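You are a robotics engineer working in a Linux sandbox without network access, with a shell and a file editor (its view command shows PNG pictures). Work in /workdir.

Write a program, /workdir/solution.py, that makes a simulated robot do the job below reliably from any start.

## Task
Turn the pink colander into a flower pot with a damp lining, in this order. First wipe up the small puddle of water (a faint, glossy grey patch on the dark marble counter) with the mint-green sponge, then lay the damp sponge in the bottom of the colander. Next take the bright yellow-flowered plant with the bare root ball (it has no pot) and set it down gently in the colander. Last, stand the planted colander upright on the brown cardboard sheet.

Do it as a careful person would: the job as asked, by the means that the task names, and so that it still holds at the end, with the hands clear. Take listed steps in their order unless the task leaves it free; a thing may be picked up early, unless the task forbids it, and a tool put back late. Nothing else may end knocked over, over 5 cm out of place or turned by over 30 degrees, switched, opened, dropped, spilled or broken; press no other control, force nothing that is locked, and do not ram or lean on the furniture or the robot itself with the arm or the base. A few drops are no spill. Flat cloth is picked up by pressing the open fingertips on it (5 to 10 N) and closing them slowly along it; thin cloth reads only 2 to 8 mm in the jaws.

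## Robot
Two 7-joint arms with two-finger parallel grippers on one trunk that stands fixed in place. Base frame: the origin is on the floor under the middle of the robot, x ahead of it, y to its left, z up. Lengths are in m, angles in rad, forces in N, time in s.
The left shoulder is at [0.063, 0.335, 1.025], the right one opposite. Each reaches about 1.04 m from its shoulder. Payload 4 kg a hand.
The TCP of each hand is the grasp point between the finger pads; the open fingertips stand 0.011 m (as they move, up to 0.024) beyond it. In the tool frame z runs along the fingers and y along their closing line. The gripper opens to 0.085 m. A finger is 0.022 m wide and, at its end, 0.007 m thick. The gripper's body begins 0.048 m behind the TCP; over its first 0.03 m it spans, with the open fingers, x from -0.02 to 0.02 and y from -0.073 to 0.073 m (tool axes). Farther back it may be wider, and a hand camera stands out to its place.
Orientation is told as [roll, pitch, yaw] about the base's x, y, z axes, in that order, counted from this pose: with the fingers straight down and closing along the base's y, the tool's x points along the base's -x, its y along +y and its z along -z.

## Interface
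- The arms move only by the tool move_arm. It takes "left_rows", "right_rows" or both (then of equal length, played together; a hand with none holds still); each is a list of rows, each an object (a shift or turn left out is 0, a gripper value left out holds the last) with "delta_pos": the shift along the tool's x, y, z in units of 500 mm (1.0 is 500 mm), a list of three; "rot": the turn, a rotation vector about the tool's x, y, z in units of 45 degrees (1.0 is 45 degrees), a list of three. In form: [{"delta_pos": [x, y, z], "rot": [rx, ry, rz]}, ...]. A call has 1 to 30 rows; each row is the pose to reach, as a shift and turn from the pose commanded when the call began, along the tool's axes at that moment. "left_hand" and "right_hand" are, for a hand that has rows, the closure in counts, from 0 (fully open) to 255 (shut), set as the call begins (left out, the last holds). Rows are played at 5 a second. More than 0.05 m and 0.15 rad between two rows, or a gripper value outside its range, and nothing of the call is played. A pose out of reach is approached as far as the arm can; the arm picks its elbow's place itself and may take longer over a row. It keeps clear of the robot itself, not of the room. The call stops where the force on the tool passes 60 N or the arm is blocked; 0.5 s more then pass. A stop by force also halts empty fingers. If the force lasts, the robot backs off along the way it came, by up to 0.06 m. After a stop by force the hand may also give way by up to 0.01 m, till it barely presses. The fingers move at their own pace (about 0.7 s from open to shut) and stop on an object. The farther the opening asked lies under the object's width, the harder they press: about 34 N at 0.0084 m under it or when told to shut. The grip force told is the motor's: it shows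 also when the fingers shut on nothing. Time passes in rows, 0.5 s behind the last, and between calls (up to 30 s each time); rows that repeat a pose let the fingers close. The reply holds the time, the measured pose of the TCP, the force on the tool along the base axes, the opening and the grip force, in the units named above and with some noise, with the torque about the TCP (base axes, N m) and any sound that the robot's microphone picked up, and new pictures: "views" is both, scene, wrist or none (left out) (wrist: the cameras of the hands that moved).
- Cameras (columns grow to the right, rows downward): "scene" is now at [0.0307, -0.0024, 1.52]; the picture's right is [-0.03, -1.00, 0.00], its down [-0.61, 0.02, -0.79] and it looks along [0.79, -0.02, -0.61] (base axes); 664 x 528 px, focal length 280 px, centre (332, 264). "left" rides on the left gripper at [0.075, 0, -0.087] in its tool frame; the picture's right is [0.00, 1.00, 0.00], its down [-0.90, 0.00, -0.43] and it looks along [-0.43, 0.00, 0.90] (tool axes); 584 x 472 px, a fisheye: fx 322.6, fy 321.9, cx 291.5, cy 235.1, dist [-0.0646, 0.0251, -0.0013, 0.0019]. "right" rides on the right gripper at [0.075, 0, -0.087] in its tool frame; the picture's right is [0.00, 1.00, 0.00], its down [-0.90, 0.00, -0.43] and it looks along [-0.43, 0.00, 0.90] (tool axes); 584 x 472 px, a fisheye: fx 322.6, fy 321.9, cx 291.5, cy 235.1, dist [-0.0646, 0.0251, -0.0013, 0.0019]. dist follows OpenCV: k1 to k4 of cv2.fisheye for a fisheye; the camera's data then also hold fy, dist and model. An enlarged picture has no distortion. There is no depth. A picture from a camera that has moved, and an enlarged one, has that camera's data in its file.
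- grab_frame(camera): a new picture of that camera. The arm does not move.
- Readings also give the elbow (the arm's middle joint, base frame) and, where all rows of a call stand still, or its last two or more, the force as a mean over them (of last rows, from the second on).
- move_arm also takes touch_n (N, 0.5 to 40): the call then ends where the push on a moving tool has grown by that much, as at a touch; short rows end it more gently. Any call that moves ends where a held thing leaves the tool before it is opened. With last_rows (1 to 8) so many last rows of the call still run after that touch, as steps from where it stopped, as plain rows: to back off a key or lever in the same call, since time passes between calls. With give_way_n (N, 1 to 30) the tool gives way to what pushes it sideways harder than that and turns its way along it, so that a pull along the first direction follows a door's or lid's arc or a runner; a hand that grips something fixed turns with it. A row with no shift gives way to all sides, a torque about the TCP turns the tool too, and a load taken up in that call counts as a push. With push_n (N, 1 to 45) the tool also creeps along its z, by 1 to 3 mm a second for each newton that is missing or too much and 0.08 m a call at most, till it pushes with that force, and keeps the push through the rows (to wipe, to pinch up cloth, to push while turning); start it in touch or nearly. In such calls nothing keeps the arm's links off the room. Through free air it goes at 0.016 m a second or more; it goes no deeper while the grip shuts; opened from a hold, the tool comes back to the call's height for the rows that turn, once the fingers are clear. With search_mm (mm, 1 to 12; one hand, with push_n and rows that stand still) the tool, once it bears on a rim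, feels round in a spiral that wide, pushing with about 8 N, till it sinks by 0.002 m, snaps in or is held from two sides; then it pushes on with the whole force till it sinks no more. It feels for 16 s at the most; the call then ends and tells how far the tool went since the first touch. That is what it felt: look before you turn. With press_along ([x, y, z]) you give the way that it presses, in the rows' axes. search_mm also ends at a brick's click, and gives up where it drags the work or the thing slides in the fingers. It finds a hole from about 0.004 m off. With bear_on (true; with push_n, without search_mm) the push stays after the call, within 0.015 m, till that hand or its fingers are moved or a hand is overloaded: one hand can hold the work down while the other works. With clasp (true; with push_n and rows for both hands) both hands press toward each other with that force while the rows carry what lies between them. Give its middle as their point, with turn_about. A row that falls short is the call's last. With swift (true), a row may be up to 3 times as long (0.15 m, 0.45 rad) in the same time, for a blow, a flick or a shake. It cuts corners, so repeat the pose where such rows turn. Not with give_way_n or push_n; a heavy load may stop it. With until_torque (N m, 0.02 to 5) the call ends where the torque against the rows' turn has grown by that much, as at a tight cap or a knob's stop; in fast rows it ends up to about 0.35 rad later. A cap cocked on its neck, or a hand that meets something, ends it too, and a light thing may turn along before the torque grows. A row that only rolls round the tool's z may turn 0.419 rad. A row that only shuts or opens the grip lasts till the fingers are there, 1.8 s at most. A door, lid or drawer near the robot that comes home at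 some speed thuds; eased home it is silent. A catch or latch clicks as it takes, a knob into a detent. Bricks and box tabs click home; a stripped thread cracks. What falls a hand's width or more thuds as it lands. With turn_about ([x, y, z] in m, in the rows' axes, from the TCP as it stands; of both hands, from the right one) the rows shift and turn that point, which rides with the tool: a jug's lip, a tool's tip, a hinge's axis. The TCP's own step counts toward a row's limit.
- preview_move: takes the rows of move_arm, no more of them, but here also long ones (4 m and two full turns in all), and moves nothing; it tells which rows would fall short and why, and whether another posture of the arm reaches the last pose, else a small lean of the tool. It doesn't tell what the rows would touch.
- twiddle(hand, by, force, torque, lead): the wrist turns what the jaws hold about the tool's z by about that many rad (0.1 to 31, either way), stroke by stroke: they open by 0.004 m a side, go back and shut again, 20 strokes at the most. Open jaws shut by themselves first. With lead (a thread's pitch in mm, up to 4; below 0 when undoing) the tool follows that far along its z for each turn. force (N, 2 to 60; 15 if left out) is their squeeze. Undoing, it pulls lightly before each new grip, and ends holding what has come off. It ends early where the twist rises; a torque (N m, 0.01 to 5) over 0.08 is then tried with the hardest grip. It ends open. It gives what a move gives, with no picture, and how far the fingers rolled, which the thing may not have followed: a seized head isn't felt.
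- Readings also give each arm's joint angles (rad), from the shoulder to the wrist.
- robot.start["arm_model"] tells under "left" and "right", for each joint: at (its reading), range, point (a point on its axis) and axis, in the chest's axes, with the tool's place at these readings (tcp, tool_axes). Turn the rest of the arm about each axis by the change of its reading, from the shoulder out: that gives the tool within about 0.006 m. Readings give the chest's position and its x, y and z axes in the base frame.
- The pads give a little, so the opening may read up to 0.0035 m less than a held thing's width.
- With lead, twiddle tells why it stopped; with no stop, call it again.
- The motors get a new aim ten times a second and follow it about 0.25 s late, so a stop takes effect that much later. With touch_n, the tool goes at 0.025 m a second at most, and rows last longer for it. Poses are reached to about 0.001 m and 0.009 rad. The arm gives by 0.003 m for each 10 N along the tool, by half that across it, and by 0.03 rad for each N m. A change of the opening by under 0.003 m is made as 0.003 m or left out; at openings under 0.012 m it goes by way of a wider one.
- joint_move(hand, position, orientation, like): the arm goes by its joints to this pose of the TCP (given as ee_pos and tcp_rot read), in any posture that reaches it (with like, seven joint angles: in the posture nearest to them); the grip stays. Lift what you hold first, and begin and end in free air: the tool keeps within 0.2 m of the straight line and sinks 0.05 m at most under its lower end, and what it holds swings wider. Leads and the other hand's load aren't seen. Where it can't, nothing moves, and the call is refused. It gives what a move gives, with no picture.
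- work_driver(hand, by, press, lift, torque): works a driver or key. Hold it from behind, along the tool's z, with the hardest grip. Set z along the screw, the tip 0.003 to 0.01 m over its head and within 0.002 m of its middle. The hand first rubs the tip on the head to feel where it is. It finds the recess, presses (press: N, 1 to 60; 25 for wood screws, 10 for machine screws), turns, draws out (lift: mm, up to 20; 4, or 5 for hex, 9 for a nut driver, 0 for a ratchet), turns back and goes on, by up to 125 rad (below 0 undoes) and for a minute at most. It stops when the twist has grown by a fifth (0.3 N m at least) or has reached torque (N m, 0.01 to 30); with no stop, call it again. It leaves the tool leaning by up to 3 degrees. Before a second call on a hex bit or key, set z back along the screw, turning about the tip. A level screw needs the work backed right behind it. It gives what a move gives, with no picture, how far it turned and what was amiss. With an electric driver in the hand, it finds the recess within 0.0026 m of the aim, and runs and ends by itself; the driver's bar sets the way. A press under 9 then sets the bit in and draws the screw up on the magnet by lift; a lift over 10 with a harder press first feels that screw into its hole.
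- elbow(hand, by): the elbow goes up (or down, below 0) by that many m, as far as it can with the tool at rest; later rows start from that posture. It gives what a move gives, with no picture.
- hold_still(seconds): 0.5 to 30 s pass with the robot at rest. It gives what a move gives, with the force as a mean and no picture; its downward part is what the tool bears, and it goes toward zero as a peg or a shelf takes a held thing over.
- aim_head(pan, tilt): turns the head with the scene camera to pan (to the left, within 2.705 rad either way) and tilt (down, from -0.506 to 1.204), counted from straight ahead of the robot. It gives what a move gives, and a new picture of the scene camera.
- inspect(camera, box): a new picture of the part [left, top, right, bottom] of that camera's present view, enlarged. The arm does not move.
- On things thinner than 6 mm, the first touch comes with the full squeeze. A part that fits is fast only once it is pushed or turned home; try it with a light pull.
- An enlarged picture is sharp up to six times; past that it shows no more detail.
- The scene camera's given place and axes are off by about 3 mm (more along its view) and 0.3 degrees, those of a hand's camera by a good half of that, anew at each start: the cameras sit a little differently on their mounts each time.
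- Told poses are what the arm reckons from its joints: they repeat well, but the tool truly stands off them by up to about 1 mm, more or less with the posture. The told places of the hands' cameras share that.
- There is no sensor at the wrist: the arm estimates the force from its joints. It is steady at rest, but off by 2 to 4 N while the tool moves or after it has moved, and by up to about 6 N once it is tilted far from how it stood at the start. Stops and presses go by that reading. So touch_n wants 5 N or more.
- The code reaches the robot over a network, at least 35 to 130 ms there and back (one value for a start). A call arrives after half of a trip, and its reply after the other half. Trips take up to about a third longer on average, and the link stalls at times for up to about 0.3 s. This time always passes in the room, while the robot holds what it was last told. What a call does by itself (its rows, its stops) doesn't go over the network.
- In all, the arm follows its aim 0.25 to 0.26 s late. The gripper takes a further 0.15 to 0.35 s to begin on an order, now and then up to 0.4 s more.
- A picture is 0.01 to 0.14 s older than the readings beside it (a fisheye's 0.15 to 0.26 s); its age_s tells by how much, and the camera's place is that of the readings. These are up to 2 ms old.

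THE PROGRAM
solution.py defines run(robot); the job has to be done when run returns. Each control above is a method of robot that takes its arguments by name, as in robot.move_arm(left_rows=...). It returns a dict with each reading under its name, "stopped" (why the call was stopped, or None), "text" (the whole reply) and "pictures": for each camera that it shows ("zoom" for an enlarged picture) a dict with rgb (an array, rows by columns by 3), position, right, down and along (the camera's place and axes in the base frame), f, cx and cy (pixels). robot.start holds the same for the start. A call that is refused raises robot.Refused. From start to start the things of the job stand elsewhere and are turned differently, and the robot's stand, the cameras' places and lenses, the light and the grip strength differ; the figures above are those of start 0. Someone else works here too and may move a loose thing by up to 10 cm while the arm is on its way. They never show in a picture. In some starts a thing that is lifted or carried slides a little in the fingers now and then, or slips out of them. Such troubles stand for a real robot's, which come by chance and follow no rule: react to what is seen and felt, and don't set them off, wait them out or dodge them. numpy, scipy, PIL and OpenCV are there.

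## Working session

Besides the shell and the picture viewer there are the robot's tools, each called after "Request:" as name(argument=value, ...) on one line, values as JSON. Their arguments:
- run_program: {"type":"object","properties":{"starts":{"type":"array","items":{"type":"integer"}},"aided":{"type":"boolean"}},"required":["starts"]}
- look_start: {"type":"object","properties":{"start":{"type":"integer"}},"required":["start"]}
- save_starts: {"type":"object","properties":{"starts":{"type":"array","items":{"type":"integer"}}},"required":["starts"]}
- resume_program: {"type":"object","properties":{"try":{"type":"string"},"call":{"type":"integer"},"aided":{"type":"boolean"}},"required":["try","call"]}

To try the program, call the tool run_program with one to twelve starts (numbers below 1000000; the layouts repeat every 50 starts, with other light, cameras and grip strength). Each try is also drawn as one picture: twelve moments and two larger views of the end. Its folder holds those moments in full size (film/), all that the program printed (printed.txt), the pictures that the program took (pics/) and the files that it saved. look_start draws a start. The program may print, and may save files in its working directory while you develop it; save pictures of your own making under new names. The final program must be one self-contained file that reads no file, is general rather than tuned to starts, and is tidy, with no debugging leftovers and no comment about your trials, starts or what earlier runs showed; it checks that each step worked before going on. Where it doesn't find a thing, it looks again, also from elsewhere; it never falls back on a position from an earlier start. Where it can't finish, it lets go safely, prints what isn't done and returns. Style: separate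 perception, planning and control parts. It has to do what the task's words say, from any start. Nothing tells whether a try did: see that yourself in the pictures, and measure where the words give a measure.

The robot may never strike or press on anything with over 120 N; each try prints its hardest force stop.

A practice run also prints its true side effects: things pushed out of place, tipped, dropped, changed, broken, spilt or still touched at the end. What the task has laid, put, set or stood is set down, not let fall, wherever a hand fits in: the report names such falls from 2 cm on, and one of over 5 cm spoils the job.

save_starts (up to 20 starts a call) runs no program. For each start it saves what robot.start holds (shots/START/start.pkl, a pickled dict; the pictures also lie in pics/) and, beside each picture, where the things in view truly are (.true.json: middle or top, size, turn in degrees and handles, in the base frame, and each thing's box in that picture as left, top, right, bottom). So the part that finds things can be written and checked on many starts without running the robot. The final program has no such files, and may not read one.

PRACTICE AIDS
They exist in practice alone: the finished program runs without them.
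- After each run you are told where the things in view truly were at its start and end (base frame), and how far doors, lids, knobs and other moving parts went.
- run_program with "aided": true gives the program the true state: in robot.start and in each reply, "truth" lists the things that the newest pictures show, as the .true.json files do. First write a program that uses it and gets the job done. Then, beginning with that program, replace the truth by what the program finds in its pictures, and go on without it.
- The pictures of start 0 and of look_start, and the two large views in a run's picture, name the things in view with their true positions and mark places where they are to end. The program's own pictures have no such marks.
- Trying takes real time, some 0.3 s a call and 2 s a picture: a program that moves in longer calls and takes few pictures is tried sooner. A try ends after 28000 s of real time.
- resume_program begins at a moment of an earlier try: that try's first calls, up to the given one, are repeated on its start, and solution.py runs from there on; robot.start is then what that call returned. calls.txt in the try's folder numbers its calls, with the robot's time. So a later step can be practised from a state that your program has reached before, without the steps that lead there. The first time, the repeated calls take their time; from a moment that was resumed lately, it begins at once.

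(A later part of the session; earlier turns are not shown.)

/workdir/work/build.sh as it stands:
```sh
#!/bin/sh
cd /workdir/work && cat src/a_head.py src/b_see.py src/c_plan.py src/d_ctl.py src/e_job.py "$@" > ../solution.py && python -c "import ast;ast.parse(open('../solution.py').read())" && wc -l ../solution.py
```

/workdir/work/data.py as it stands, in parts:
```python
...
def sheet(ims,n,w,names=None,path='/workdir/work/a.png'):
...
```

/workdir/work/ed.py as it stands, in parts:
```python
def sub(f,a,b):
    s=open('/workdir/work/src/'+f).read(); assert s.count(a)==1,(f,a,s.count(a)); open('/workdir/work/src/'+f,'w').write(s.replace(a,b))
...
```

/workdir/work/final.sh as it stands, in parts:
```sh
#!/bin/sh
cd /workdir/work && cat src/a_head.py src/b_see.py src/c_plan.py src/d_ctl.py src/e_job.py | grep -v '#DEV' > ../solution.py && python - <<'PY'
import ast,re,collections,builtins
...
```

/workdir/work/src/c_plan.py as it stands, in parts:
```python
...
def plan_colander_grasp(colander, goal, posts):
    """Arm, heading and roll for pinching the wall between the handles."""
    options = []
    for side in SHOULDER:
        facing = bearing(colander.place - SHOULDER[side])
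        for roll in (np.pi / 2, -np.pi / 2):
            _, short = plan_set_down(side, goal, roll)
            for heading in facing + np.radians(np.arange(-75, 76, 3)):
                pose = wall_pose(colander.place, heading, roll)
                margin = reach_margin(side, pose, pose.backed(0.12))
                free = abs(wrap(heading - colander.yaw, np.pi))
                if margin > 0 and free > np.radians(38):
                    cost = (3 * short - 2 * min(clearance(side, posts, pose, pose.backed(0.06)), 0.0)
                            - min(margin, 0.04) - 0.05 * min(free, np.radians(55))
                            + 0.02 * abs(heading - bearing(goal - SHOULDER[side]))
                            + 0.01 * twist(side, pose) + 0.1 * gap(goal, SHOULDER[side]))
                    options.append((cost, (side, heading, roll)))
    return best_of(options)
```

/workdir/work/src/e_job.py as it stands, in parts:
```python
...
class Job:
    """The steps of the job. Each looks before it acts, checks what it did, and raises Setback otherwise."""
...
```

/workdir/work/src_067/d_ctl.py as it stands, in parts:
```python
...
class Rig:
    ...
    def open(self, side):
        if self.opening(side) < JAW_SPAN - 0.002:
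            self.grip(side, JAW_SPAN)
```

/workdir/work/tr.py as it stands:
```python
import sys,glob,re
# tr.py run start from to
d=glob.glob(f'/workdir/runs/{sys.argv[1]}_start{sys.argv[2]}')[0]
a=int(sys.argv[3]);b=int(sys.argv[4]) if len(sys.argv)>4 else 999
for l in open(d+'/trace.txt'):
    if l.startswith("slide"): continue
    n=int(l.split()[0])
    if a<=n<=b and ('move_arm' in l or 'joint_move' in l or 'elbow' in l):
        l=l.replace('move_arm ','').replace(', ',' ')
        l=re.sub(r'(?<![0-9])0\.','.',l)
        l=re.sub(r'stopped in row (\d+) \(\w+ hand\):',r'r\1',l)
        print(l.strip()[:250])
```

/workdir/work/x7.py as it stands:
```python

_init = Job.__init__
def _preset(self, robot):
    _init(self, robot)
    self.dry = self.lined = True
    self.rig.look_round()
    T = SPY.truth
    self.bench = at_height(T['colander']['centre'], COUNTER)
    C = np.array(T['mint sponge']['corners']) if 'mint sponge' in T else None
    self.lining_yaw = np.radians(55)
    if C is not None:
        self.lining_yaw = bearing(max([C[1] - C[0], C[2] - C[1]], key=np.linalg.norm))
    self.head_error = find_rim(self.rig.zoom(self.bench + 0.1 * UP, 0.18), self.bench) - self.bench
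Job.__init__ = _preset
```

View /workdir/work/a.png

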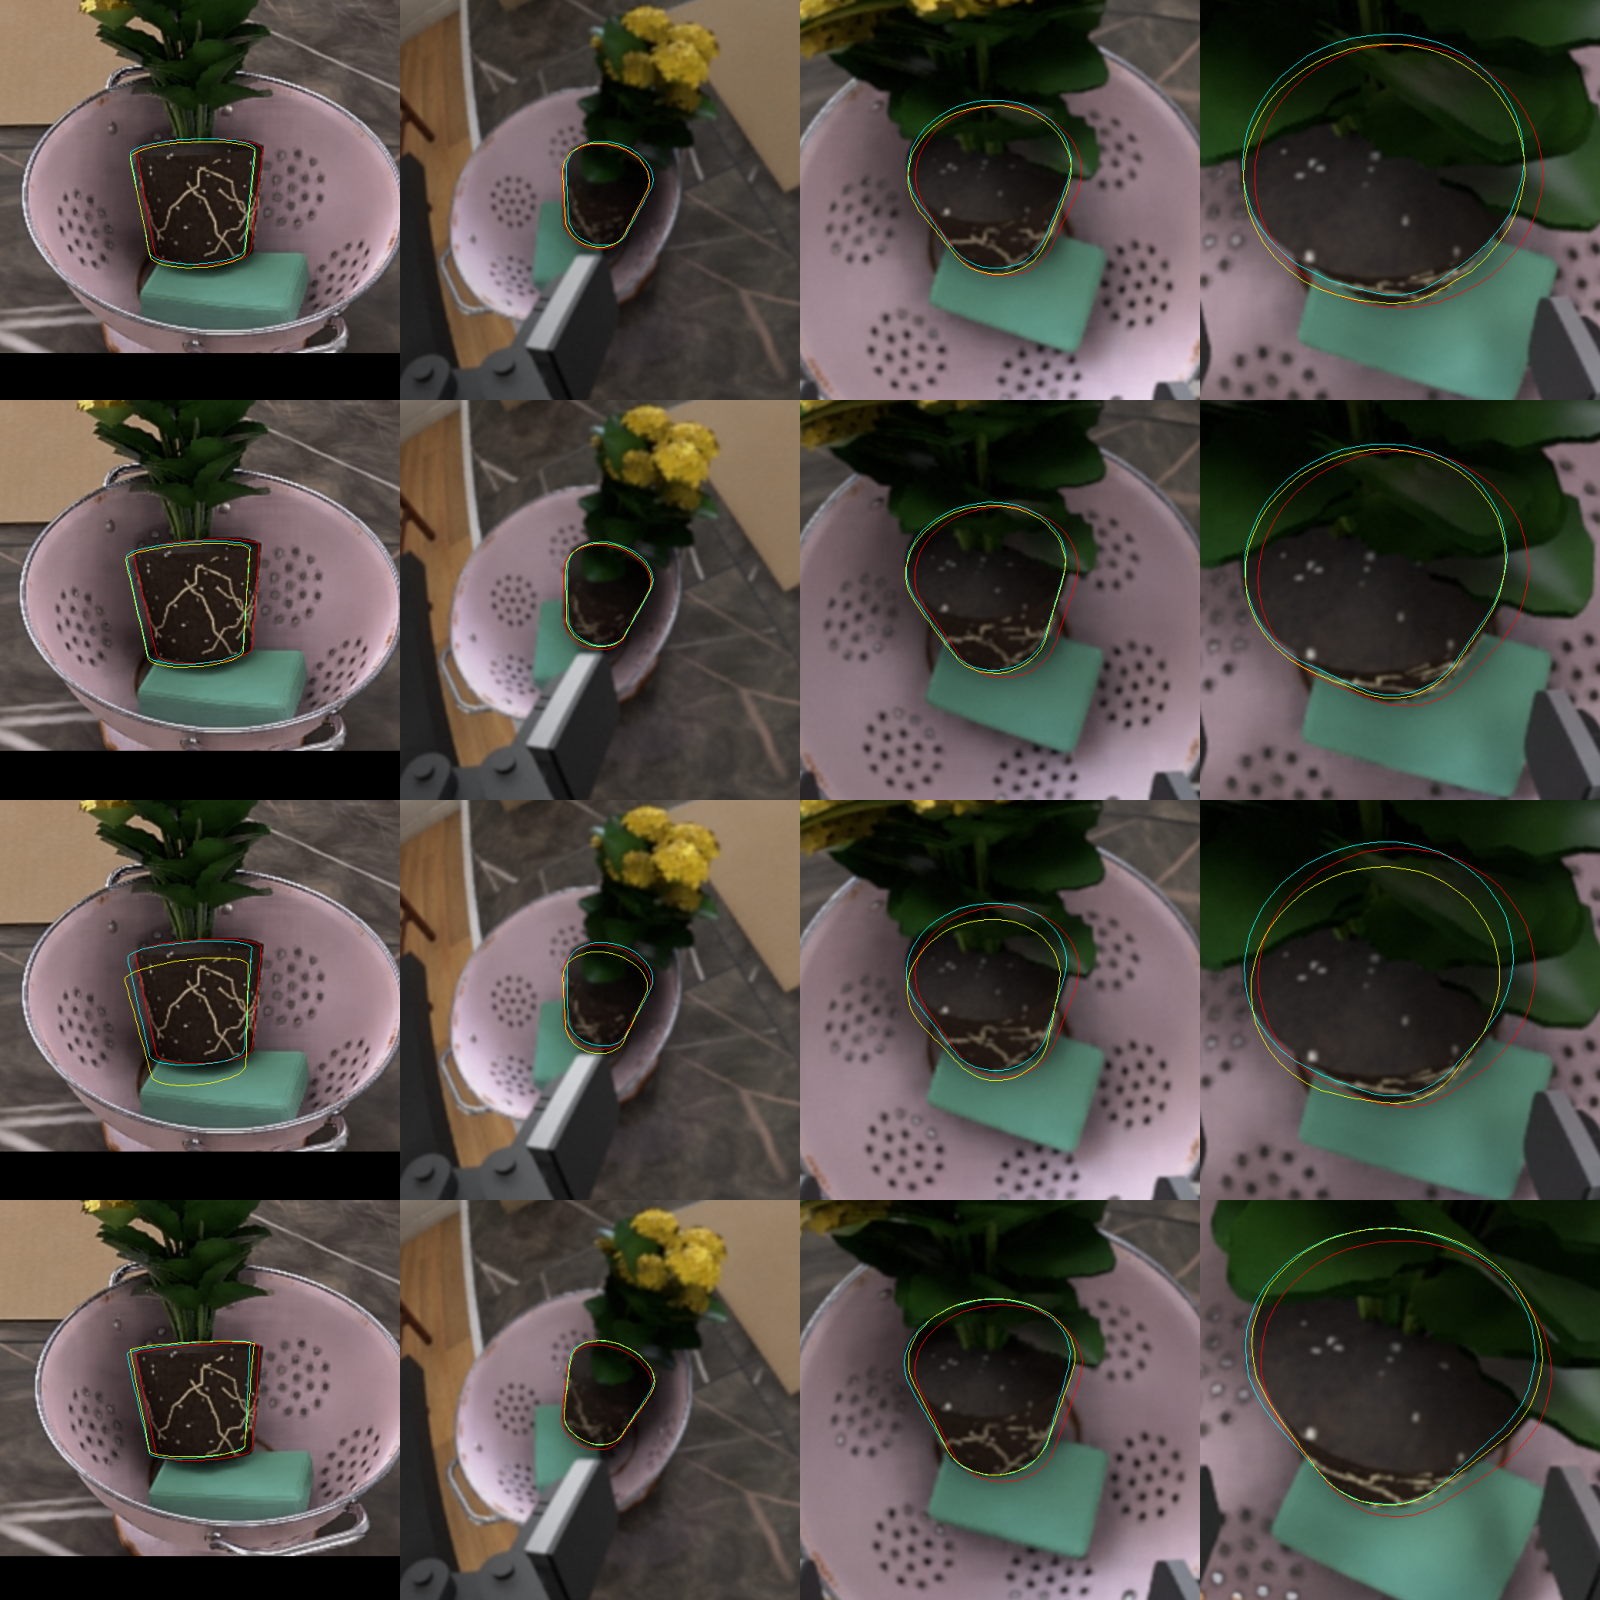

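```bash
cd /workdir/work; cat > /tmp/e.py <<'E'
from ed import *
sub('c_plan.py',"if margin > 0 and free > np.radians(38):","if margin > 0 and free > np.radians(32):")
sub('c_plan.py',"- min(margin, 0.04) - 0.05 * min(free, np.radians(55))","- min(margin, 0.04) - 0.05 * min(free, np.radians(55)) - 10 * min(free, np.radians(38))")
E
PYTHONPATH=. python /tmp/e.py; ./final.sh; ./build.sh dev.py x7.py; sed -n 258,275p ../runs/067_start49/calls.txt
```

```text
undefined []
1694 lines
1767 ../solution.py
258 551.2 s grab_frame
259 553.3 s move_arm
260 556.3 s move_arm
261 558.1 s move_arm
262 564.4 s move_arm
263 566.7 s joint_move
264 570.1 s joint_move
265 574.5 s joint_move
266 575.5 s aim_head
267 575.8 s inspect
268 576.9 s aim_head
269 578.1 s aim_head
270 578.2 s inspect
271 581.4 s joint_move
272 584.5 s joint_move
273 584.6 s grab_frame
274 588.0 s joint_move
275 591.1 s joint_move
```

Request:
resume_program(try="067_start49", call=167, aided=true)

```text
start 49: the program ran to its end; ended at 427 s after 39 calls; force stops 0; side effects: none; picture: runs/069_start49/film.png
truly, at the start (base frame, m): mint sponge middle [0.55, -0.42, 0.922]; colander middle [0.543, -0.038, 0.976], turned 165.0 degrees; yellow kalanchoe middle [0.646, 0.324, 1.023], turned 34.0 degrees; spray card top [0.895, 0.087, 0.913], turned -89.0 degrees
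truly, at the end (base frame, m): mint sponge middle [0.889, 0.074, 0.961]; colander middle [0.89, 0.083, 0.98], turned -147.0 degrees; yellow kalanchoe middle [0.875, 0.088, 1.084], turned 113.0 degrees; spray card top [0.895, 0.087, 0.913], turned -89.0 degrees; rain boot middle [0.28, -1.0, 1.096], turned -70.0 degrees; lid middle [0.51, -0.85, 1.087], turned 90.0 degrees; spray paint can middle [0.51, -0.85, 0.998], turned 90.0 degrees; cream kalanchoe middle [0.551, 0.648, 1.032], turned 90.0 degrees
truly, parts that move: kitchen scale tare button slides from 0 (shut) to 2 (open) mm: -0 at the start, -0 to -0 on the way, -0 at the end
The job is done.
steps stand
END min[0.889, 0.074, 0.961] tNone col[0.89, 0.083, 0.98] t0 yel[0.875, 0.088, 1.084] t4
```

```bash
cd /workdir/work; cat > x17.py <<'E'

_init2 = Job.__init__
def _preset2(self, robot):
    _init2(self, robot); self.lining_yaw = None
Job.__init__ = _preset2
E
./build.sh dev.py x7.py x17.py
```

```text
1772 ../solution.py
```

Request:
resume_program(try="067_start49", call=233, aided=true)

```text
start 49: the program ran to its end; ended at 576 s after 41 calls; force stops 0; side effects: none; picture: runs/070_start49/film.png
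truly, at the start (base frame, m): mint sponge middle [0.55, -0.42, 0.922]; colander middle [0.543, -0.038, 0.976], turned 165.0 degrees; yellow kalanchoe middle [0.646, 0.324, 1.023], turned 34.0 degrees; spray card top [0.895, 0.087, 0.913], turned -89.0 degrees
truly, at the end (base frame, m): mint sponge middle [0.887, 0.072, 0.961]; colander middle [0.888, 0.08, 0.98], turned -151.0 degrees; yellow kalanchoe middle [0.872, 0.086, 1.083], turned 109.0 degrees; spray card top [0.895, 0.087, 0.913], turned -89.0 degrees; rain boot middle [0.28, -1.0, 1.096], turned -70.0 degrees; lid middle [0.51, -0.85, 1.087], turned 90.0 degrees; spray paint can middle [0.51, -0.85, 0.998], turned 90.0 degrees; cream kalanchoe middle [0.551, 0.648, 1.032], turned 90.0 degrees
truly, parts that move: plant mister trigger turns from 0 (shut) to 20 (open) degrees: -0 at the start, -0 to -0 on the way, -0 at the end; kitchen scale tare button slides from 0 (shut) to 2 (open) mm: -0 at the start, -0 to -0 on the way, -0 at the end
The job is done.
steps stand
END min[0.887, 0.072, 0.961] tNone col[0.888, 0.08, 0.98] t0 yel[0.872, 0.086, 1.083] t3
```

Request:
resume_program(try="067_start49", call=265, aided=true)

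```text
start 49: the program ran to its end; ended at 979 s after 201 calls; force stops 0; side effects: none; picture: runs/071_start49/film.png
truly, at the start (base frame, m): mint sponge middle [0.55, -0.42, 0.922]; colander middle [0.543, -0.038, 0.976], turned 165.0 degrees; yellow kalanchoe middle [0.646, 0.324, 1.023], turned 34.0 degrees; spray card top [0.895, 0.087, 0.913], turned -89.0 degrees
truly, at the end (base frame, m): mint sponge middle [0.881, 0.082, 0.961]; colander middle [0.885, 0.08, 0.98], turned -151.0 degrees; yellow kalanchoe middle [0.872, 0.083, 1.085], turned 75.0 degrees; spray card top [0.895, 0.087, 0.913], turned -89.0 degrees; rain boot middle [0.28, -1.0, 1.096], turned -70.0 degrees; lid middle [0.51, -0.85, 1.087], turned 90.0 degrees; spray paint can middle [0.51, -0.85, 0.998], turned 90.0 degrees
truly, parts that move: right wall cupboard door turns from 0 (shut) to 108 (open) degrees: 0 at the start, 0 to 0 on the way, 0 at the end; left wall cupboard door turns from 0 (shut) to 108 (open) degrees: 0 at the start, 0 to 0 on the way, 0 at the end
the plant has slid in the jaws. at 105 pot.check_plant
The job is done.
steps raise_plant line pot retreat pot stand
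END min[0.881, 0.082, 0.961] tNone col[0.885, 0.08, 0.98] t0 yel[0.872, 0.083, 1.085] t4
```

```bash
cd /workdir/work; for r in 068 071; do echo $r; grep "line" ../runs/${r}_start49/trace.txt | grep -v "^slide" | sed 's/ F \[[^]]*\]//; s/ q \[[^]]*\]//' | cut -c1-200 | head -22; done; python tr.py 071 49 1 40 | grep raise | cut -c1-220
```

```text
068
175 735.6 line.take_sponge.search.views aim_head
176 738.6 line.take_sponge.search.inspect_sponge joint_move r [0.5214, -0.4778, 1.2131] w 0.0851 g 0.1 | mi[0.512, -0.05, 0.967]  t co[0.54, -0.045, 0.976] -174.0 t0
177 741.5 line.take_sponge.search.inspect_sponge joint_move r [0.5391, -0.0452, 1.1102] w 0.0851 g 0.0 | mi[0.512, -0.05, 0.967]  t co[0.54, -0.045, 0.976] -174.0 t0
178 None line.take_sponge.search.inspect_sponge grab_frame
179 745.2 line.take_sponge.search.inspect_sponge joint_move r [0.521, -0.477, 1.2121] w 0.0851 g 0.0 | mi[0.512, -0.05, 0.967]  t co[0.54, -0.045, 0.976] -174.0 t0
180 748.0 line.take_sponge.search.inspect_sponge joint_move r [0.2182, -0.6859, 1.2797] w 0.0851 g 0.1 | mi[0.512, -0.05, 0.967]  t co[0.54, -0.045, 0.976] -174.0 t0
181 750.7 line.take_sponge joint_move r [0.5062, -0.459, 1.2153] w 0.0851 g 0.1 | mi[0.512, -0.05, 0.967]  t co[0.54, -0.045, 0.976] -174.0 t0
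182 754.0 line.take_sponge joint_move r [0.507, -0.0509, 1.1255] w 0.0851 g 0.1 | mi[0.512, -0.05, 0.967]  t co[0.54, -0.045, 0.976] -174.0 t0
183 None line.take_sponge grab_frame
184 756.3 line.take_sponge move_arm r [0.507, -0.0522, 1.0346] w 0.0851 g 0.1 | mi[0.512, -0.05, 0.967]  t co[0.54, -0.045, 0.976] -174.0 t0
185 None line.take_sponge grab_frame
186 757.4 line.take_sponge move_arm r [0.5053, -0.0561, 1.0051] w 0.0851 g 0.0 | mi[0.512, -0.05, 0.967]  t co[0.54, -0.045, 0.976] -174.0 t0
187 759.5 line.take_sponge move_arm r [0.5058, -0.0562, 0.9849] w 0.0851 g 0.0 | mi[0.509, -0.05, 0.967]  t co[0.538, -0.046, 0.976] -174.0 t0 STOP stopped in row 8 (right hand): the force on the tool
188 761.5 line.take_sponge move_arm r [0.5058, -0.0561, 0.9852] w 0.0533 g 2.2 | mi[0.51, -0.05, 0.965]  t co[0.538, -0.046, 0.976] -174.0 t0
189 764.4 line.take_sponge move_arm r [0.5053, -0.0575, 1.1152] w 0.0527 g 2.0 | mi[0.51, -0.052, 1.091]  t co[0.538, -0.046, 0.976] -174.0 t0
190 None line.take_sponge.check_sponge grab_frame
191 766.4 line joint_move r [0.5394, -0.0453, 1.1106] w 0.0527 g 2.2 | mi[0.546, -0.042, 1.086]  t co[0.538, -0.046, 0.976] -174.0 t0
192 None line.check_sponge grab_frame
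193 None line.locate_colander grab_frame
194 769.9 line move_arm r [0.535, -0.0448, 0.994] w 0.0524 g 0.8 | mi[0.544, -0.044, 0.972]  t co[0.538, -0.046, 0.976] -174.0 t0
195 771.9 line move_arm r [0.5341, -0.0436, 0.9802] w 0.0524 g 0.6 | mi[0.543, -0.043, 0.963]  t co[0.538, -0.046, 0.976] -174.0 t0 STOP stopped in row 7 (right hand): the force on the tool changed by
196 774.6 line move_arm r [0.5348, -0.0447, 0.9788] w 0.0769 g 0.2 | mi[0.554, -0.053, 0.98]  t co[0.538, -0.046, 0.976] -174.0 t0
071
46 670.8 line.take_sponge.search.views aim_head
47 673.8 line.take_sponge.search.inspect_sponge joint_move r [0.4513, -0.4927, 1.2701] w 0.0851 g 0.1 | mi[0.512, -0.187, 0.975]  t co[0.533, -0.15, 0.976] 164.0 t0
48 676.5 line.take_sponge.search.inspect_sponge joint_move r [0.531, -0.1495, 1.11] w 0.0851 g 0.2 | mi[0.512, -0.187, 0.975]  t co[0.533, -0.15, 0.976] 164.0 t0
49 None line.take_sponge.search.inspect_sponge grab_frame
50 679.3 line.take_sponge.search.inspect_sponge joint_move r [0.451, -0.493, 1.2695] w 0.0851 g 0.1 | mi[0.512, -0.187, 0.975]  t co[0.533, -0.15, 0.976] 164.0 t0
51 682.0 line.take_sponge.search.inspect_sponge joint_move r [0.2181, -0.6865, 1.28] w 0.0851 g 0.0 | mi[0.512, -0.187, 0.975]  t co[0.533, -0.15, 0.976] 164.0 t0
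52 684.8 line.take_sponge joint_move r [0.427, -0.4936, 1.2692] w 0.0851 g 0.0 | mi[0.512, -0.187, 0.975]  t co[0.533, -0.15, 0.976] 164.0 t0
53 688.1 line.take_sponge joint_move r [0.5009, -0.187, 1.1249] w 0.0851 g 0.1 | mi[0.512, -0.187, 0.975]  t co[0.533, -0.15, 0.976] 164.0 t0
54 None line.take_sponge grab_frame
55 690.2 line.take_sponge move_arm r [0.5046, -0.1894, 1.0354] w 0.0851 g 0.1 | mi[0.512, -0.187, 0.975]  t co[0.533, -0.15, 0.976] 164.0 t0
56 None line.take_sponge grab_frame
57 691.3 line.take_sponge move_arm r [0.5081, -0.1928, 1.0053] w 0.0851 g 0.0 | mi[0.512, -0.187, 0.975]  t co[0.533, -0.15, 0.976] 164.0 t0
58 693.9 line.take_sponge move_arm r [0.5086, -0.1916, 0.9789] w 0.0851 g 0.2 | mi[0.512, -0.187, 0.975]  t co[0.533, -0.15, 0.976] 164.0 t0 STOP stopped in row 9 (right hand): the force on the tool c
59 695.8 line.take_sponge move_arm r [0.5096, -0.1928, 0.9813] w 0.054 g 4.8 | mi[0.513, -0.188, 0.972]  t co[0.533, -0.15, 0.976] 165.0 t0
60 698.8 line.take_sponge move_arm r [0.5078, -0.193, 1.1121] w 0.0536 g 3.8 | mi[0.511, -0.188, 1.101]  t co[0.533, -0.15, 0.976] 164.0 t0
61 None line.take_sponge.check_sponge grab_frame
62 700.0 line joint_move r [0.5316, -0.1496, 1.1097] w 0.0536 g 3.6 | mi[0.535, -0.145, 1.098]  t co[0.533, -0.15, 0.976] 164.0 t0
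63 None line.check_sponge grab_frame
64 None line.locate_colander grab_frame
65 702.9 line move_arm r [0.5301, -0.1492, 0.9953] w 0.0536 g 3.9 | mi[0.533, -0.144, 0.984]  t co[0.533, -0.15, 0.976] 164.0 t0
66 705.3 line move_arm r [0.5297, -0.1486, 0.9632] w 0.0536 g 3.6 | mi[0.533, -0.144, 0.961]  t co[0.533, -0.15, 0.976] 164.0 t0
67 707.0 line move_arm r [0.5297, -0.1486, 0.9631] w 0.0763 g 0.1 | mi[0.532, -0.146, 0.963]  t co[0.533, -0.15, 0.976] 164.0 t0
13 599.7 raise_plant.take_plant joint_move r [.44 -.4929 1.2846] F [-.3 .8 -1.5] w .0851 g .1 q [-.8 -.0 -.3 1.2 -.2 1.5 .5] | co[.533 -.15 .976] 164.0 t0 ye[.563 -.083 1.043] 25.0 t53
14 602.9 raise_plant.take_plant joint_move r [.5332 -.1793 1.1558] F [-.7 -.5 -1.7] w .0851 g .1 q [.1 .3 -.0 1.2 -.3 1.5 1.0] | co[.533 -.15 .976] 164.0 t0 ye[.563 -.083 1.043] 25.0 t53
16 605.1 raise_plant.take_plant r [.5364 -.1714 1.066] F [-.4 -1.0 -2.0] w .0851 g .1 q [.1 .3 -.0 1.4 -.3 1.2 1.1] | co[.533 -.15 .976] 164.0 t0 ye[.563 -.083 1.043] 25.0 t53
18 606.1 raise_plant.take_plant r [.5373 -.1714 1.0674] F [-.4 -2.5 -2.0] w .0851 g .1 q [.1 .3 -.0 1.4 -.3 1.2 1.1] | co[.533 -.15 .976] 164.0 t0 ye[.563 -.083 1.043] 25.0 t53
19 611.1 raise_plant.take_plant r [.5488 -.1433 1.0125] F [1.8 .6 -2.8] w .0851 g .5 q [.2 .4 -.1 1.5 -.3 1.1 1.1] | co[.533 -.15 .976] 164.0 t0 ye[.56 -.082 1.043] 27.0 t53
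20 612.8 raise_plant.take_plant.grip_ball r [.5489 -.1434 1.0127] F [1.8 .5 -2.7] w .0815 g 33.2 q [.2 .4 -.1 1.5 -.3 1.1 1.1] | co[.533 -.15 .976] 164.0 t0 ye[.559 -.082 1.043] 28.0 t52
21 614.2 raise_plant.take_plant.grip_ball r [.5491 -.1435 1.0129] F [1.7 .0 -2.5] w .0815 g 20.3 q [.2 .4 -.1 1.5 -.3 1.1 1.1] | co[.533 -.15 .976] 164.0 t0 ye[.559 -.082 1.043] 28.0 t53
23 615.5 raise_plant.take_plant r [.5488 -.1436 1.024] F [1.3 -1.1 -4.6] w .0815 g 20.7 q [.2 .4 -.1 1.5 -.3 1.1 1.1] | co[.533 -.15 .976] 164.0 t0 ye[.559 -.082 1.054] 28.0 t53
24 618.1 raise_plant.take_plant r [.5489 -.1436 1.1443] F [.5 .0 -5.6] w .0815 g 20.0 q [.2 .4 -.1 1.2 -.3 1.4 1.0] | co[.533 -.15 .976] 164.0 t0 ye[.559 -.082 1.175] 28.0 t52
25 619.6 raise_plant joint_move r [.5636 -.0948 1.2088] F [.2 .6 -4.3] w .0808 g 18.6 q [.2 .2 -.1 1.2 -.3 1.2 .9] | co[.533 -.15 .976] 164.0 t0 ye[.57 -.033 1.244] 22.0 t48
26 626.4 raise_plant joint_move r [.577 .1784 1.1294] F [1.2 .4 -4.8] w .0808 g 18.9 q [.9 .6 -.0 1.9 -.6 -.9 .4] | co[.533 -.15 .976] 164.0 t0 ye[.57 .191 1.199] 2.0 t11
27 628.5 raise_plant.put_plant_down r [.5775 .1791 1.0428] F [.1 -.5 -4.0] w .0808 g 18.4 q [.9 .8 -.0 1.9 -.5 -1.1 .2] | co[.533 -.15 .976] 164.0 t0 ye[.571 .191 1.113] 2.0 t11
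29 630.8 raise_plant.put_plant_down.put_down r [.5778 .1789 .9944] F [.6 -.8 -3.2] w .0808 g 18.4 q [.9 .7 -.0 1.9 -.6 -.9 .3] | co[.533 -.15 .976] 164.0 t0 ye[.583 .198 1.063] 2.0 t1
30 634.1 raise_plant.put_plant_down.put_down r [.578 .1792 .954] F [2.1 -.8 -1.9] w .0808 g 19.4 q [.9 .8 -.0 1.9 -.5 -1.0 .2] | co[.533 -.15 .976] 164.0 t0 ye[.583 .197 1.023] 3.0 t0 STOP r12 the force on the tool chang
31 635.9 raise_plant.put_plant_down.put_down.let_go r [.5776 .1788 .9538] F [2.6 -.7 -2.0] w .0851 g .1 q [.9 .8 -.0 1.9 -.5 -1.0 .2] | co[.533 -.15 .976] 164.0 t0 ye[.583 .196 1.023] 3.0 t0
32 642.0 raise_plant.put_plant_down.put_down r [.4797 .122 1.0234] F [1.5 -.5 -2.3] w .0851 g .0 q [1.0 .5 -.0 2.1 -.8 -.8 .4] | co[.533 -.15 .976] 164.0 t0 ye[.583 .196 1.023] 3.0 t0
```

```bash
cd /workdir/work; ./final.sh; cp ../solution.py final_c.py; md5sum ../solution.py; ls ../runs | sed 's/.*_start//' | sort -n | uniq | tr '\n' ' '
```

```text
undefined []
1694 lines
e5e8ad27cbbc1057817a1c5cfb44c83b  ../solution.py
0 1 2 3 4 5 6 7 8 9 10 11 12 13 14 15 16 17 18 19 20 21 22 23 24 25 26 27 28 29 30 31 32 33 34 35 36 37 38 39 40 41 42 43 44 45 46 47 48 49 50 51 52 53 54 55 56 58 59 60 61 62 63 64 65 66 67 68 70 75 76 78 101 104 108 112 115 118 122 
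```

Request:
run_program(starts=[238,239,240,241,242,243,244,245,246,247,248,249], aided=false)

```text
start 238: the program ran to its end; ended at 278 s after 130 calls; force stops 0; side effects: none; picture: runs/072_start238/film.png
truly, at the start (base frame, m): mint sponge middle [0.55, -0.32, 0.922]; colander middle [0.545, -0.031, 0.976], turned -114.0 degrees; yellow kalanchoe middle [0.611, 0.325, 1.023], turned -120.0 degrees; spray card top [0.914, 0.102, 0.913], turned -101.0 degrees
truly, at the end (base frame, m): mint sponge middle [0.913, 0.109, 0.961]; colander middle [0.913, 0.109, 0.98], turned -114.0 degrees; yellow kalanchoe middle [0.931, 0.099, 1.083], turned -115.0 degrees; spray card top [0.914, 0.102, 0.913], turned -101.0 degrees; rain boot middle [0.28, -0.9, 1.096], turned -70.0 degrees; lid middle [0.51, -0.75, 1.087], turned 90.0 degrees; spray paint can middle [0.51, -0.75, 0.998], turned 90.0 degrees
truly, parts that move: left wall cupboard door turns from 0 (shut) to 108 (open) degrees: 0 at the start, 0 to 0 on the way, 0 at the end
The job is done.

start 239: the program ran to its end; ended at 615 s after 292 calls; force stops 0; side effects: none; picture: runs/072_start239/film.png
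truly, at the start (base frame, m): mint sponge middle [0.45, -0.32, 0.922]; colander middle [0.428, 0.005, 0.976], turned 77.0 degrees; yellow kalanchoe middle [0.595, 0.407, 1.023], turned -133.0 degrees; spray card top [0.784, 0.106, 0.913], turned -174.0 degrees
truly, at the end (base frame, m): mint sponge middle [0.789, 0.13, 0.961]; colander middle [0.793, 0.125, 0.98], turned 79.0 degrees; yellow kalanchoe middle [0.811, 0.112, 1.081], turned -130.0 degrees; spray card top [0.784, 0.106, 0.913], turned -174.0 degrees; lid middle [0.41, -0.75, 1.087], turned 90.0 degrees; rain boot middle [0.18, -0.9, 1.096], turned -70.0 degrees; spray paint can middle [0.41, -0.75, 0.998], turned 90.0 degrees; nursery pot middle [0.464, 0.635, 0.958], turned 90.0 degrees; leopard print shoe middle [0.46, -0.61, 0.931], turned 65.0 degrees
truly, parts that move: kitchen scale tare button slides from 0 (shut) to 2 (open) mm: -0 at the start, -0 to -0 on the way, -0 at the end; plant mister trigger turns from 0 (shut) to 20 (open) degrees: -0 at the start, -0 to -0 on the way, -0 at the end; left wall cupboard door turns from 0 (shut) to 108 (open) degrees: 0 at the start, 0 to 0 on the way, 0 at the end
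The job is done.

start 240: the program ran to its end; ended at 256 s after 132 calls; force stops 0; side effects: none; picture: runs/072_start240/film.png
truly, at the start (base frame, m): mint sponge middle [0.5, -0.37, 0.922]; colander middle [0.48, 0.038, 0.976], turned 3.0 degrees; yellow kalanchoe middle [0.59, 0.394, 1.023], turned -61.0 degrees; spray card top [0.871, 0.001, 0.913], turned -97.0 degrees
truly, at the end (base frame, m): mint sponge middle [0.862, -0.004, 0.961]; colander middle [0.861, -0.002, 0.98], turned 26.0 degrees; yellow kalanchoe middle [0.863, 0.015, 1.084], turned -15.0 degrees; spray card top [0.871, 0.001, 0.913], turned -97.0 degrees; lid middle [0.46, -0.8, 1.087], turned 90.0 degrees; rain boot middle [0.23, -0.95, 1.096], turned -70.0 degrees; spray paint can middle [0.46, -0.8, 0.998], turned 90.0 degrees; cream kalanchoe middle [0.501, 0.698, 1.032], turned 90.0 degrees; orange mini rose middle [0.503, 0.818, 1.043], turned 90.0 degrees; nursery pot middle [0.514, 0.696, 0.958], turned 90.0 degrees
truly, parts that move: plant mister trigger turns from 0 (shut) to 20 (open) degrees: -0 at the start, -0 to -0 on the way, -0 at the end; left wall cupboard door turns from 0 (shut) to 108 (open) degrees: 0 at the start, 0 to 0 on the way, 0 at the end
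The job is done.

start 241: the program ran to its end; ended at 261 s after 129 calls; force stops 0; side effects: none; picture: runs/072_start241/film.png
truly, at the start (base frame, m): mint sponge middle [0.55, -0.32, 0.922]; colander middle [0.543, 0.056, 0.976], turned -79.0 degrees; yellow kalanchoe middle [0.543, 0.387, 1.023], turned 78.0 degrees; spray card top [0.87, 0.15, 0.913], turned 90.0 degrees
truly, at the end (base frame, m): mint sponge middle [0.868, 0.151, 0.961]; colander middle [0.87, 0.154, 0.98], turned -77.0 degrees; yellow kalanchoe middle [0.851, 0.159, 1.083], turned 95.0 degrees; spray card top [0.87, 0.15, 0.913], turned 90.0 degrees; rain boot middle [0.28, -0.9, 1.096], turned -70.0 degrees; lid middle [0.51, -0.75, 1.087], turned 90.0 degrees; spray paint can middle [0.51, -0.75, 0.998], turned 90.0 degrees
The job is done.

start 242: the program ran to its end; ended at 258 s after 129 calls; force stops 0; side effects: none; picture: runs/072_start242/film.png
truly, at the start (base frame, m): mint sponge middle [0.45, -0.37, 0.922]; colander middle [0.474, -0.072, 0.976], turned 88.0 degrees; yellow kalanchoe middle [0.496, 0.316, 1.023], turned 168.0 degrees; spray card top [0.819, 0.116, 0.913], turned -102.0 degrees
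truly, at the end (base frame, m): mint sponge middle [0.819, 0.111, 0.961]; colander middle [0.818, 0.11, 0.98], turned 83.0 degrees; yellow kalanchoe middle [0.819, 0.093, 1.083], turned 180.0 degrees; spray card top [0.819, 0.116, 0.913], turned -102.0 degrees; lid middle [0.41, -0.8, 1.087], turned 90.0 degrees; rain boot middle [0.18, -0.95, 1.096], turned -70.0 degrees; spray paint can middle [0.41, -0.8, 0.998], turned 90.0 degrees; cream kalanchoe middle [0.451, 0.698, 1.032], turned 90.0 degrees; nursery pot middle [0.464, 0.696, 0.958], turned 90.0 degrees; nursery pot middle [0.464, 0.585, 0.958], turned 90.0 degrees; nursery pot middle [0.464, 0.807, 0.958], turned 90.0 degrees; leopard print shoe middle [0.46, -0.66, 0.931], turned 65.0 degrees; flower box middle [0.525, 0.696, 0.979], turned 90.0 degrees
truly, parts that move: plant mister trigger turns from 0 (shut) to 20 (open) degrees: -0 at the start, -0 to -0 on the way, -0 at the end
The job is done.

start 243: the program ran to its end; ended at 786 s after 368 calls; force stops 0; side effects: none; picture: runs/072_start243/film.png
truly, at the start (base frame, m): mint sponge middle [0.45, -0.37, 0.922]; colander middle [0.397, -0.088, 0.976], turned 89.0 degrees; yellow kalanchoe middle [0.472, 0.396, 1.023], turned -65.0 degrees; spray card top [0.805, 0.121, 0.913], turned -5.0 degrees
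truly, at the end (base frame, m): mint sponge middle [0.808, 0.124, 0.961]; colander middle [0.809, 0.123, 0.98], turned 65.0 degrees; yellow kalanchoe middle [0.824, 0.132, 1.084], turned -54.0 degrees; spray card top [0.805, 0.121, 0.913], turned -5.0 degrees; lid middle [0.41, -0.8, 1.087], turned 90.0 degrees; rain boot middle [0.18, -0.95, 1.096], turned -70.0 degrees; spray paint can middle [0.41, -0.8, 0.998], turned 90.0 degrees; cream kalanchoe middle [0.451, 0.698, 1.032], turned 90.0 degrees; nursery pot middle [0.464, 0.696, 0.958], turned 90.0 degrees; nursery pot middle [0.464, 0.585, 0.958], turned 90.0 degrees; nursery pot middle [0.464, 0.807, 0.958], turned 90.0 degrees; leopard print shoe middle [0.46, -0.66, 0.931], turned 65.0 degrees; flower box middle [0.525, 0.696, 0.979], turned 90.0 degrees
truly, parts that move: plant mister trigger turns from 0 (shut) to 20 (open) degrees: -0 at the start, -0 to -0 on the way, -0 at the end; kitchen scale tare button slides from 0 (shut) to 2 (open) mm: -0 at the start, -0 to -0 on the way, -0 at the end
Setback: the plant has slid in the jaws.
Setback: the plant has slid in the jaws.
The job is done.

start 244: the program ran to its end; ended at 421 s after 200 calls; force stops 0; side effects: none; picture: runs/072_start244/film.png
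truly, at the start (base frame, m): mint sponge middle [0.5, -0.42, 0.922]; colander middle [0.478, -0.125, 0.976], turned 75.0 degrees; yellow kalanchoe middle [0.61, 0.351, 1.023], turned 40.0 degrees; spray card top [0.808, 0.02, 0.913], turned -94.0 degrees
truly, at the end (base frame, m): mint sponge middle [0.82, 0.031, 0.961]; colander middle [0.821, 0.03, 0.98], turned 76.0 degrees; yellow kalanchoe middle [0.806, 0.036, 1.084], turned 69.0 degrees; spray card top [0.808, 0.02, 0.913], turned -94.0 degrees; lid middle [0.46, -0.85, 1.087], turned 90.0 degrees; rain boot middle [0.23, -1.0, 1.096], turned -70.0 degrees; spray paint can middle [0.46, -0.85, 0.998], turned 90.0 degrees; cream kalanchoe middle [0.501, 0.648, 1.032], turned 90.0 degrees; orange mini rose middle [0.503, 0.768, 1.043], turned 90.0 degrees; nursery pot middle [0.514, 0.646, 0.958], turned 90.0 degrees
truly, parts that move: plant mister trigger turns from 0 (shut) to 20 (open) degrees: -0 at the start, -0 to -0 on the way, -0 at the end; left wall cupboard door turns from 0 (shut) to 108 (open) degrees: 0 at the start, 0 to 0 on the way, 0 at the end
Setback: the plant has slid in the jaws.
Setback: the plant has slid in the jaws.
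The job is done.

start 245: the program ran to its end; ended at 256 s after 126 calls; force stops 0; side effects: none; picture: runs/072_start245/film.png
truly, at the start (base frame, m): mint sponge middle [0.5, -0.42, 0.922]; colander middle [0.464, -0.08, 0.976], turned -72.0 degrees; yellow kalanchoe middle [0.677, 0.226, 1.023], turned 12.0 degrees; spray card top [0.864, -0.115, 0.913], turned -88.0 degrees
truly, at the end (base frame, m): mint sponge middle [0.858, -0.104, 0.961]; colander middle [0.859, -0.104, 0.98], turned -67.0 degrees; yellow kalanchoe middle [0.844, -0.1, 1.083], turned 78.0 degrees; spray card top [0.864, -0.115, 0.913], turned -88.0 degrees; lid middle [0.46, -0.85, 1.087], turned 90.0 degrees; rain boot middle [0.23, -1.0, 1.096], turned -70.0 degrees; spray paint can middle [0.46, -0.85, 0.998], turned 90.0 degrees; cream kalanchoe middle [0.501, 0.648, 1.032], turned 90.0 degrees; orange mini rose middle [0.503, 0.768, 1.043], turned 90.0 degrees; nursery pot middle [0.514, 0.646, 0.958], turned 90.0 degrees; nursery pot middle [0.514, 0.757, 0.958], turned 90.0 degrees
truly, parts that move: plant mister trigger turns from 0 (shut) to 20 (open) degrees: -0 at the start, -0 to -0 on the way, -0 at the end; kitchen scale tare button slides from 0 (shut) to 2 (open) mm: -0 at the start, -0 to -0 on the way, -0 at the end
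The job is done.

start 246: the program ran to its end; ended at 260 s after 128 calls; force stops 0; side effects: none; picture: runs/072_start246/film.png
truly, at the start (base frame, m): mint sponge middle [0.55, -0.42, 0.922]; colander middle [0.571, -0.056, 0.976], turned -85.0 degrees; yellow kalanchoe middle [0.558, 0.301, 1.023], turned 157.0 degrees; spray card top [0.902, 0.053, 0.913], turned -95.0 degrees
truly, at the end (base frame, m): mint sponge middle [0.896, 0.064, 0.961]; colander middle [0.899, 0.061, 0.98], turned -85.0 degrees; yellow kalanchoe middle [0.903, 0.042, 1.082], turned 172.0 degrees; spray card top [0.902, 0.053, 0.913], turned -95.0 degrees; rain boot middle [0.28, -1.0, 1.096], turned -70.0 degrees; lid middle [0.51, -0.85, 1.087], turned 90.0 degrees; spray paint can middle [0.51, -0.85, 0.998], turned 90.0 degrees; cream kalanchoe middle [0.551, 0.648, 1.032], turned 90.0 degrees
truly, parts that move: left wall cupboard door turns from 0 (shut) to 108 (open) degrees: 0 at the start, 0 to 0 on the way, 0 at the end; plant mister trigger turns from 0 (shut) to 20 (open) degrees: -0 at the start, -0 to -0 on the way, -0 at the end
The job is done.

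start 247: the program ran to its end; ended at 99 s after 64 calls; force stops 0; side effects: drain sponge was laid on the spill, not wiped over it; picture: runs/072_start247/film.png
truly, at the start (base frame, m): mint sponge middle [0.55, -0.32, 0.922]; colander middle [0.526, -0.084, 0.976], turned -165.0 degrees; yellow kalanchoe middle [0.511, 0.292, 1.023], turned -43.0 degrees; spray card top [0.87, 0.069, 0.913], turned 90.0 degrees
truly, at the end (base frame, m): mint sponge middle [0.552, -0.32, 0.922]; colander middle [0.526, -0.084, 0.976], turned -165.0 degrees; yellow kalanchoe middle [0.511, 0.292, 1.023], turned -43.0 degrees; spray card top [0.87, 0.069, 0.913], turned 90.0 degrees; rain boot middle [0.28, -0.9, 1.096], turned -70.0 degrees; lid middle [0.51, -0.75, 1.087], turned 90.0 degrees; spray paint can middle [0.51, -0.75, 0.998], turned 90.0 degrees
Setback: there is no room to wipe.
Setback: there is no room to wipe.
Setback: there is no room to wipe.
Setback: there is no room to wipe.
Setback: there is no room to wipe.
Setback: there is no room to wipe.
Setback: there is no room to wipe.
Setback: there is no room to wipe.
Setback: there is no room to wipe.
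Setback: there is no room to wipe.
Setback: there is no room to wipe.
Setback: there is no room to wipe.
Setback: there is no room to wipe.
Setback: there is no room to wipe.
Setback: there is no room to wipe.
Not done: wipe up the puddle; lay the sponge in the colander; set the plant in the colander; stand the colander on the cardboard.

start 248: the program ran to its end; ended at 270 s after 130 calls; force stops 0; side effects: none; picture: runs/072_start248/film.png
truly, at the start (base frame, m): mint sponge middle [0.45, -0.32, 0.922]; colander middle [0.398, 0.055, 0.976], turned 96.0 degrees; yellow kalanchoe middle [0.538, 0.364, 1.023], turned 41.0 degrees; spray card top [0.79, 0.092, 0.913], turned -1.0 degrees
truly, at the end (base frame, m): mint sponge middle [0.788, 0.096, 0.961]; colander middle [0.789, 0.098, 0.98], turned 97.0 degrees; yellow kalanchoe middle [0.774, 0.102, 1.083], turned 85.0 degrees; spray card top [0.79, 0.092, 0.913], turned -1.0 degrees; lid middle [0.41, -0.75, 1.087], turned 90.0 degrees; rain boot middle [0.18, -0.9, 1.096], turned -70.0 degrees; spray paint can middle [0.41, -0.75, 0.998], turned 90.0 degrees; cream kalanchoe middle [0.451, 0.748, 1.032], turned 90.0 degrees; nursery pot middle [0.464, 0.635, 0.958], turned 90.0 degrees; nursery pot middle [0.464, 0.746, 0.958], turned 90.0 degrees; leopard print shoe middle [0.46, -0.61, 0.931], turned 65.0 degrees; flower box middle [0.525, 0.746, 0.979], turned 90.0 degrees
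truly, parts that move: plant mister trigger turns from 0 (shut) to 20 (open) degrees: -0 at the start, -0 to -0 on the way, -0 at the end
The job is done.

start 249: the program ran to its end; ended at 264 s after 130 calls; force stops 0; side effects: none; picture: runs/072_start249/film.png
truly, at the start (base frame, m): mint sponge middle [0.55, -0.42, 0.922]; colander middle [0.543, -0.038, 0.976], turned 165.0 degrees; yellow kalanchoe middle [0.646, 0.324, 1.023], turned 34.0 degrees; spray card top [0.895, 0.087, 0.913], turned -89.0 degrees
truly, at the end (base frame, m): mint sponge middle [0.892, 0.079, 0.961]; colander middle [0.892, 0.081, 0.98], turned -147.0 degrees; yellow kalanchoe middle [0.875, 0.078, 1.083], turned 109.0 degrees; spray card top [0.895, 0.087, 0.913], turned -89.0 degrees; rain boot middle [0.28, -1.0, 1.096], turned -70.0 degrees; lid middle [0.51, -0.85, 1.087], turned 90.0 degrees; spray paint can middle [0.51, -0.85, 0.998], turned 90.0 degrees; cream kalanchoe middle [0.551, 0.648, 1.032], turned 90.0 degrees
truly, parts that move: plant mister trigger turns from 0 (shut) to 20 (open) degrees: -0 at the start, -0 to -0 on the way, -0 at the end; kitchen scale tare button slides from 0 (shut) to 2 (open) mm: -0 at the start, -0 to -0 on the way, -0 at the end
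The job is done.
```

```bash
cd /workdir/work; python - <<'E'
import glob,os,numpy as np
from PIL import Image
from data import sheet
F=sorted(glob.glob('/workdir/runs/072_start247/pics/*.png'))[3:12]+sorted(glob.glob('/workdir/runs/067_start47/pics/*.png'))[3:18]
F=[f for f in F][:24]
sheet([np.array(Image.open(f).convert('RGB')) for f in F],5,390,[f.split('/')[-3][4:]+' '+os.path.basename(f)[:-4] for f in F])
E
```

```text
(no output)
```

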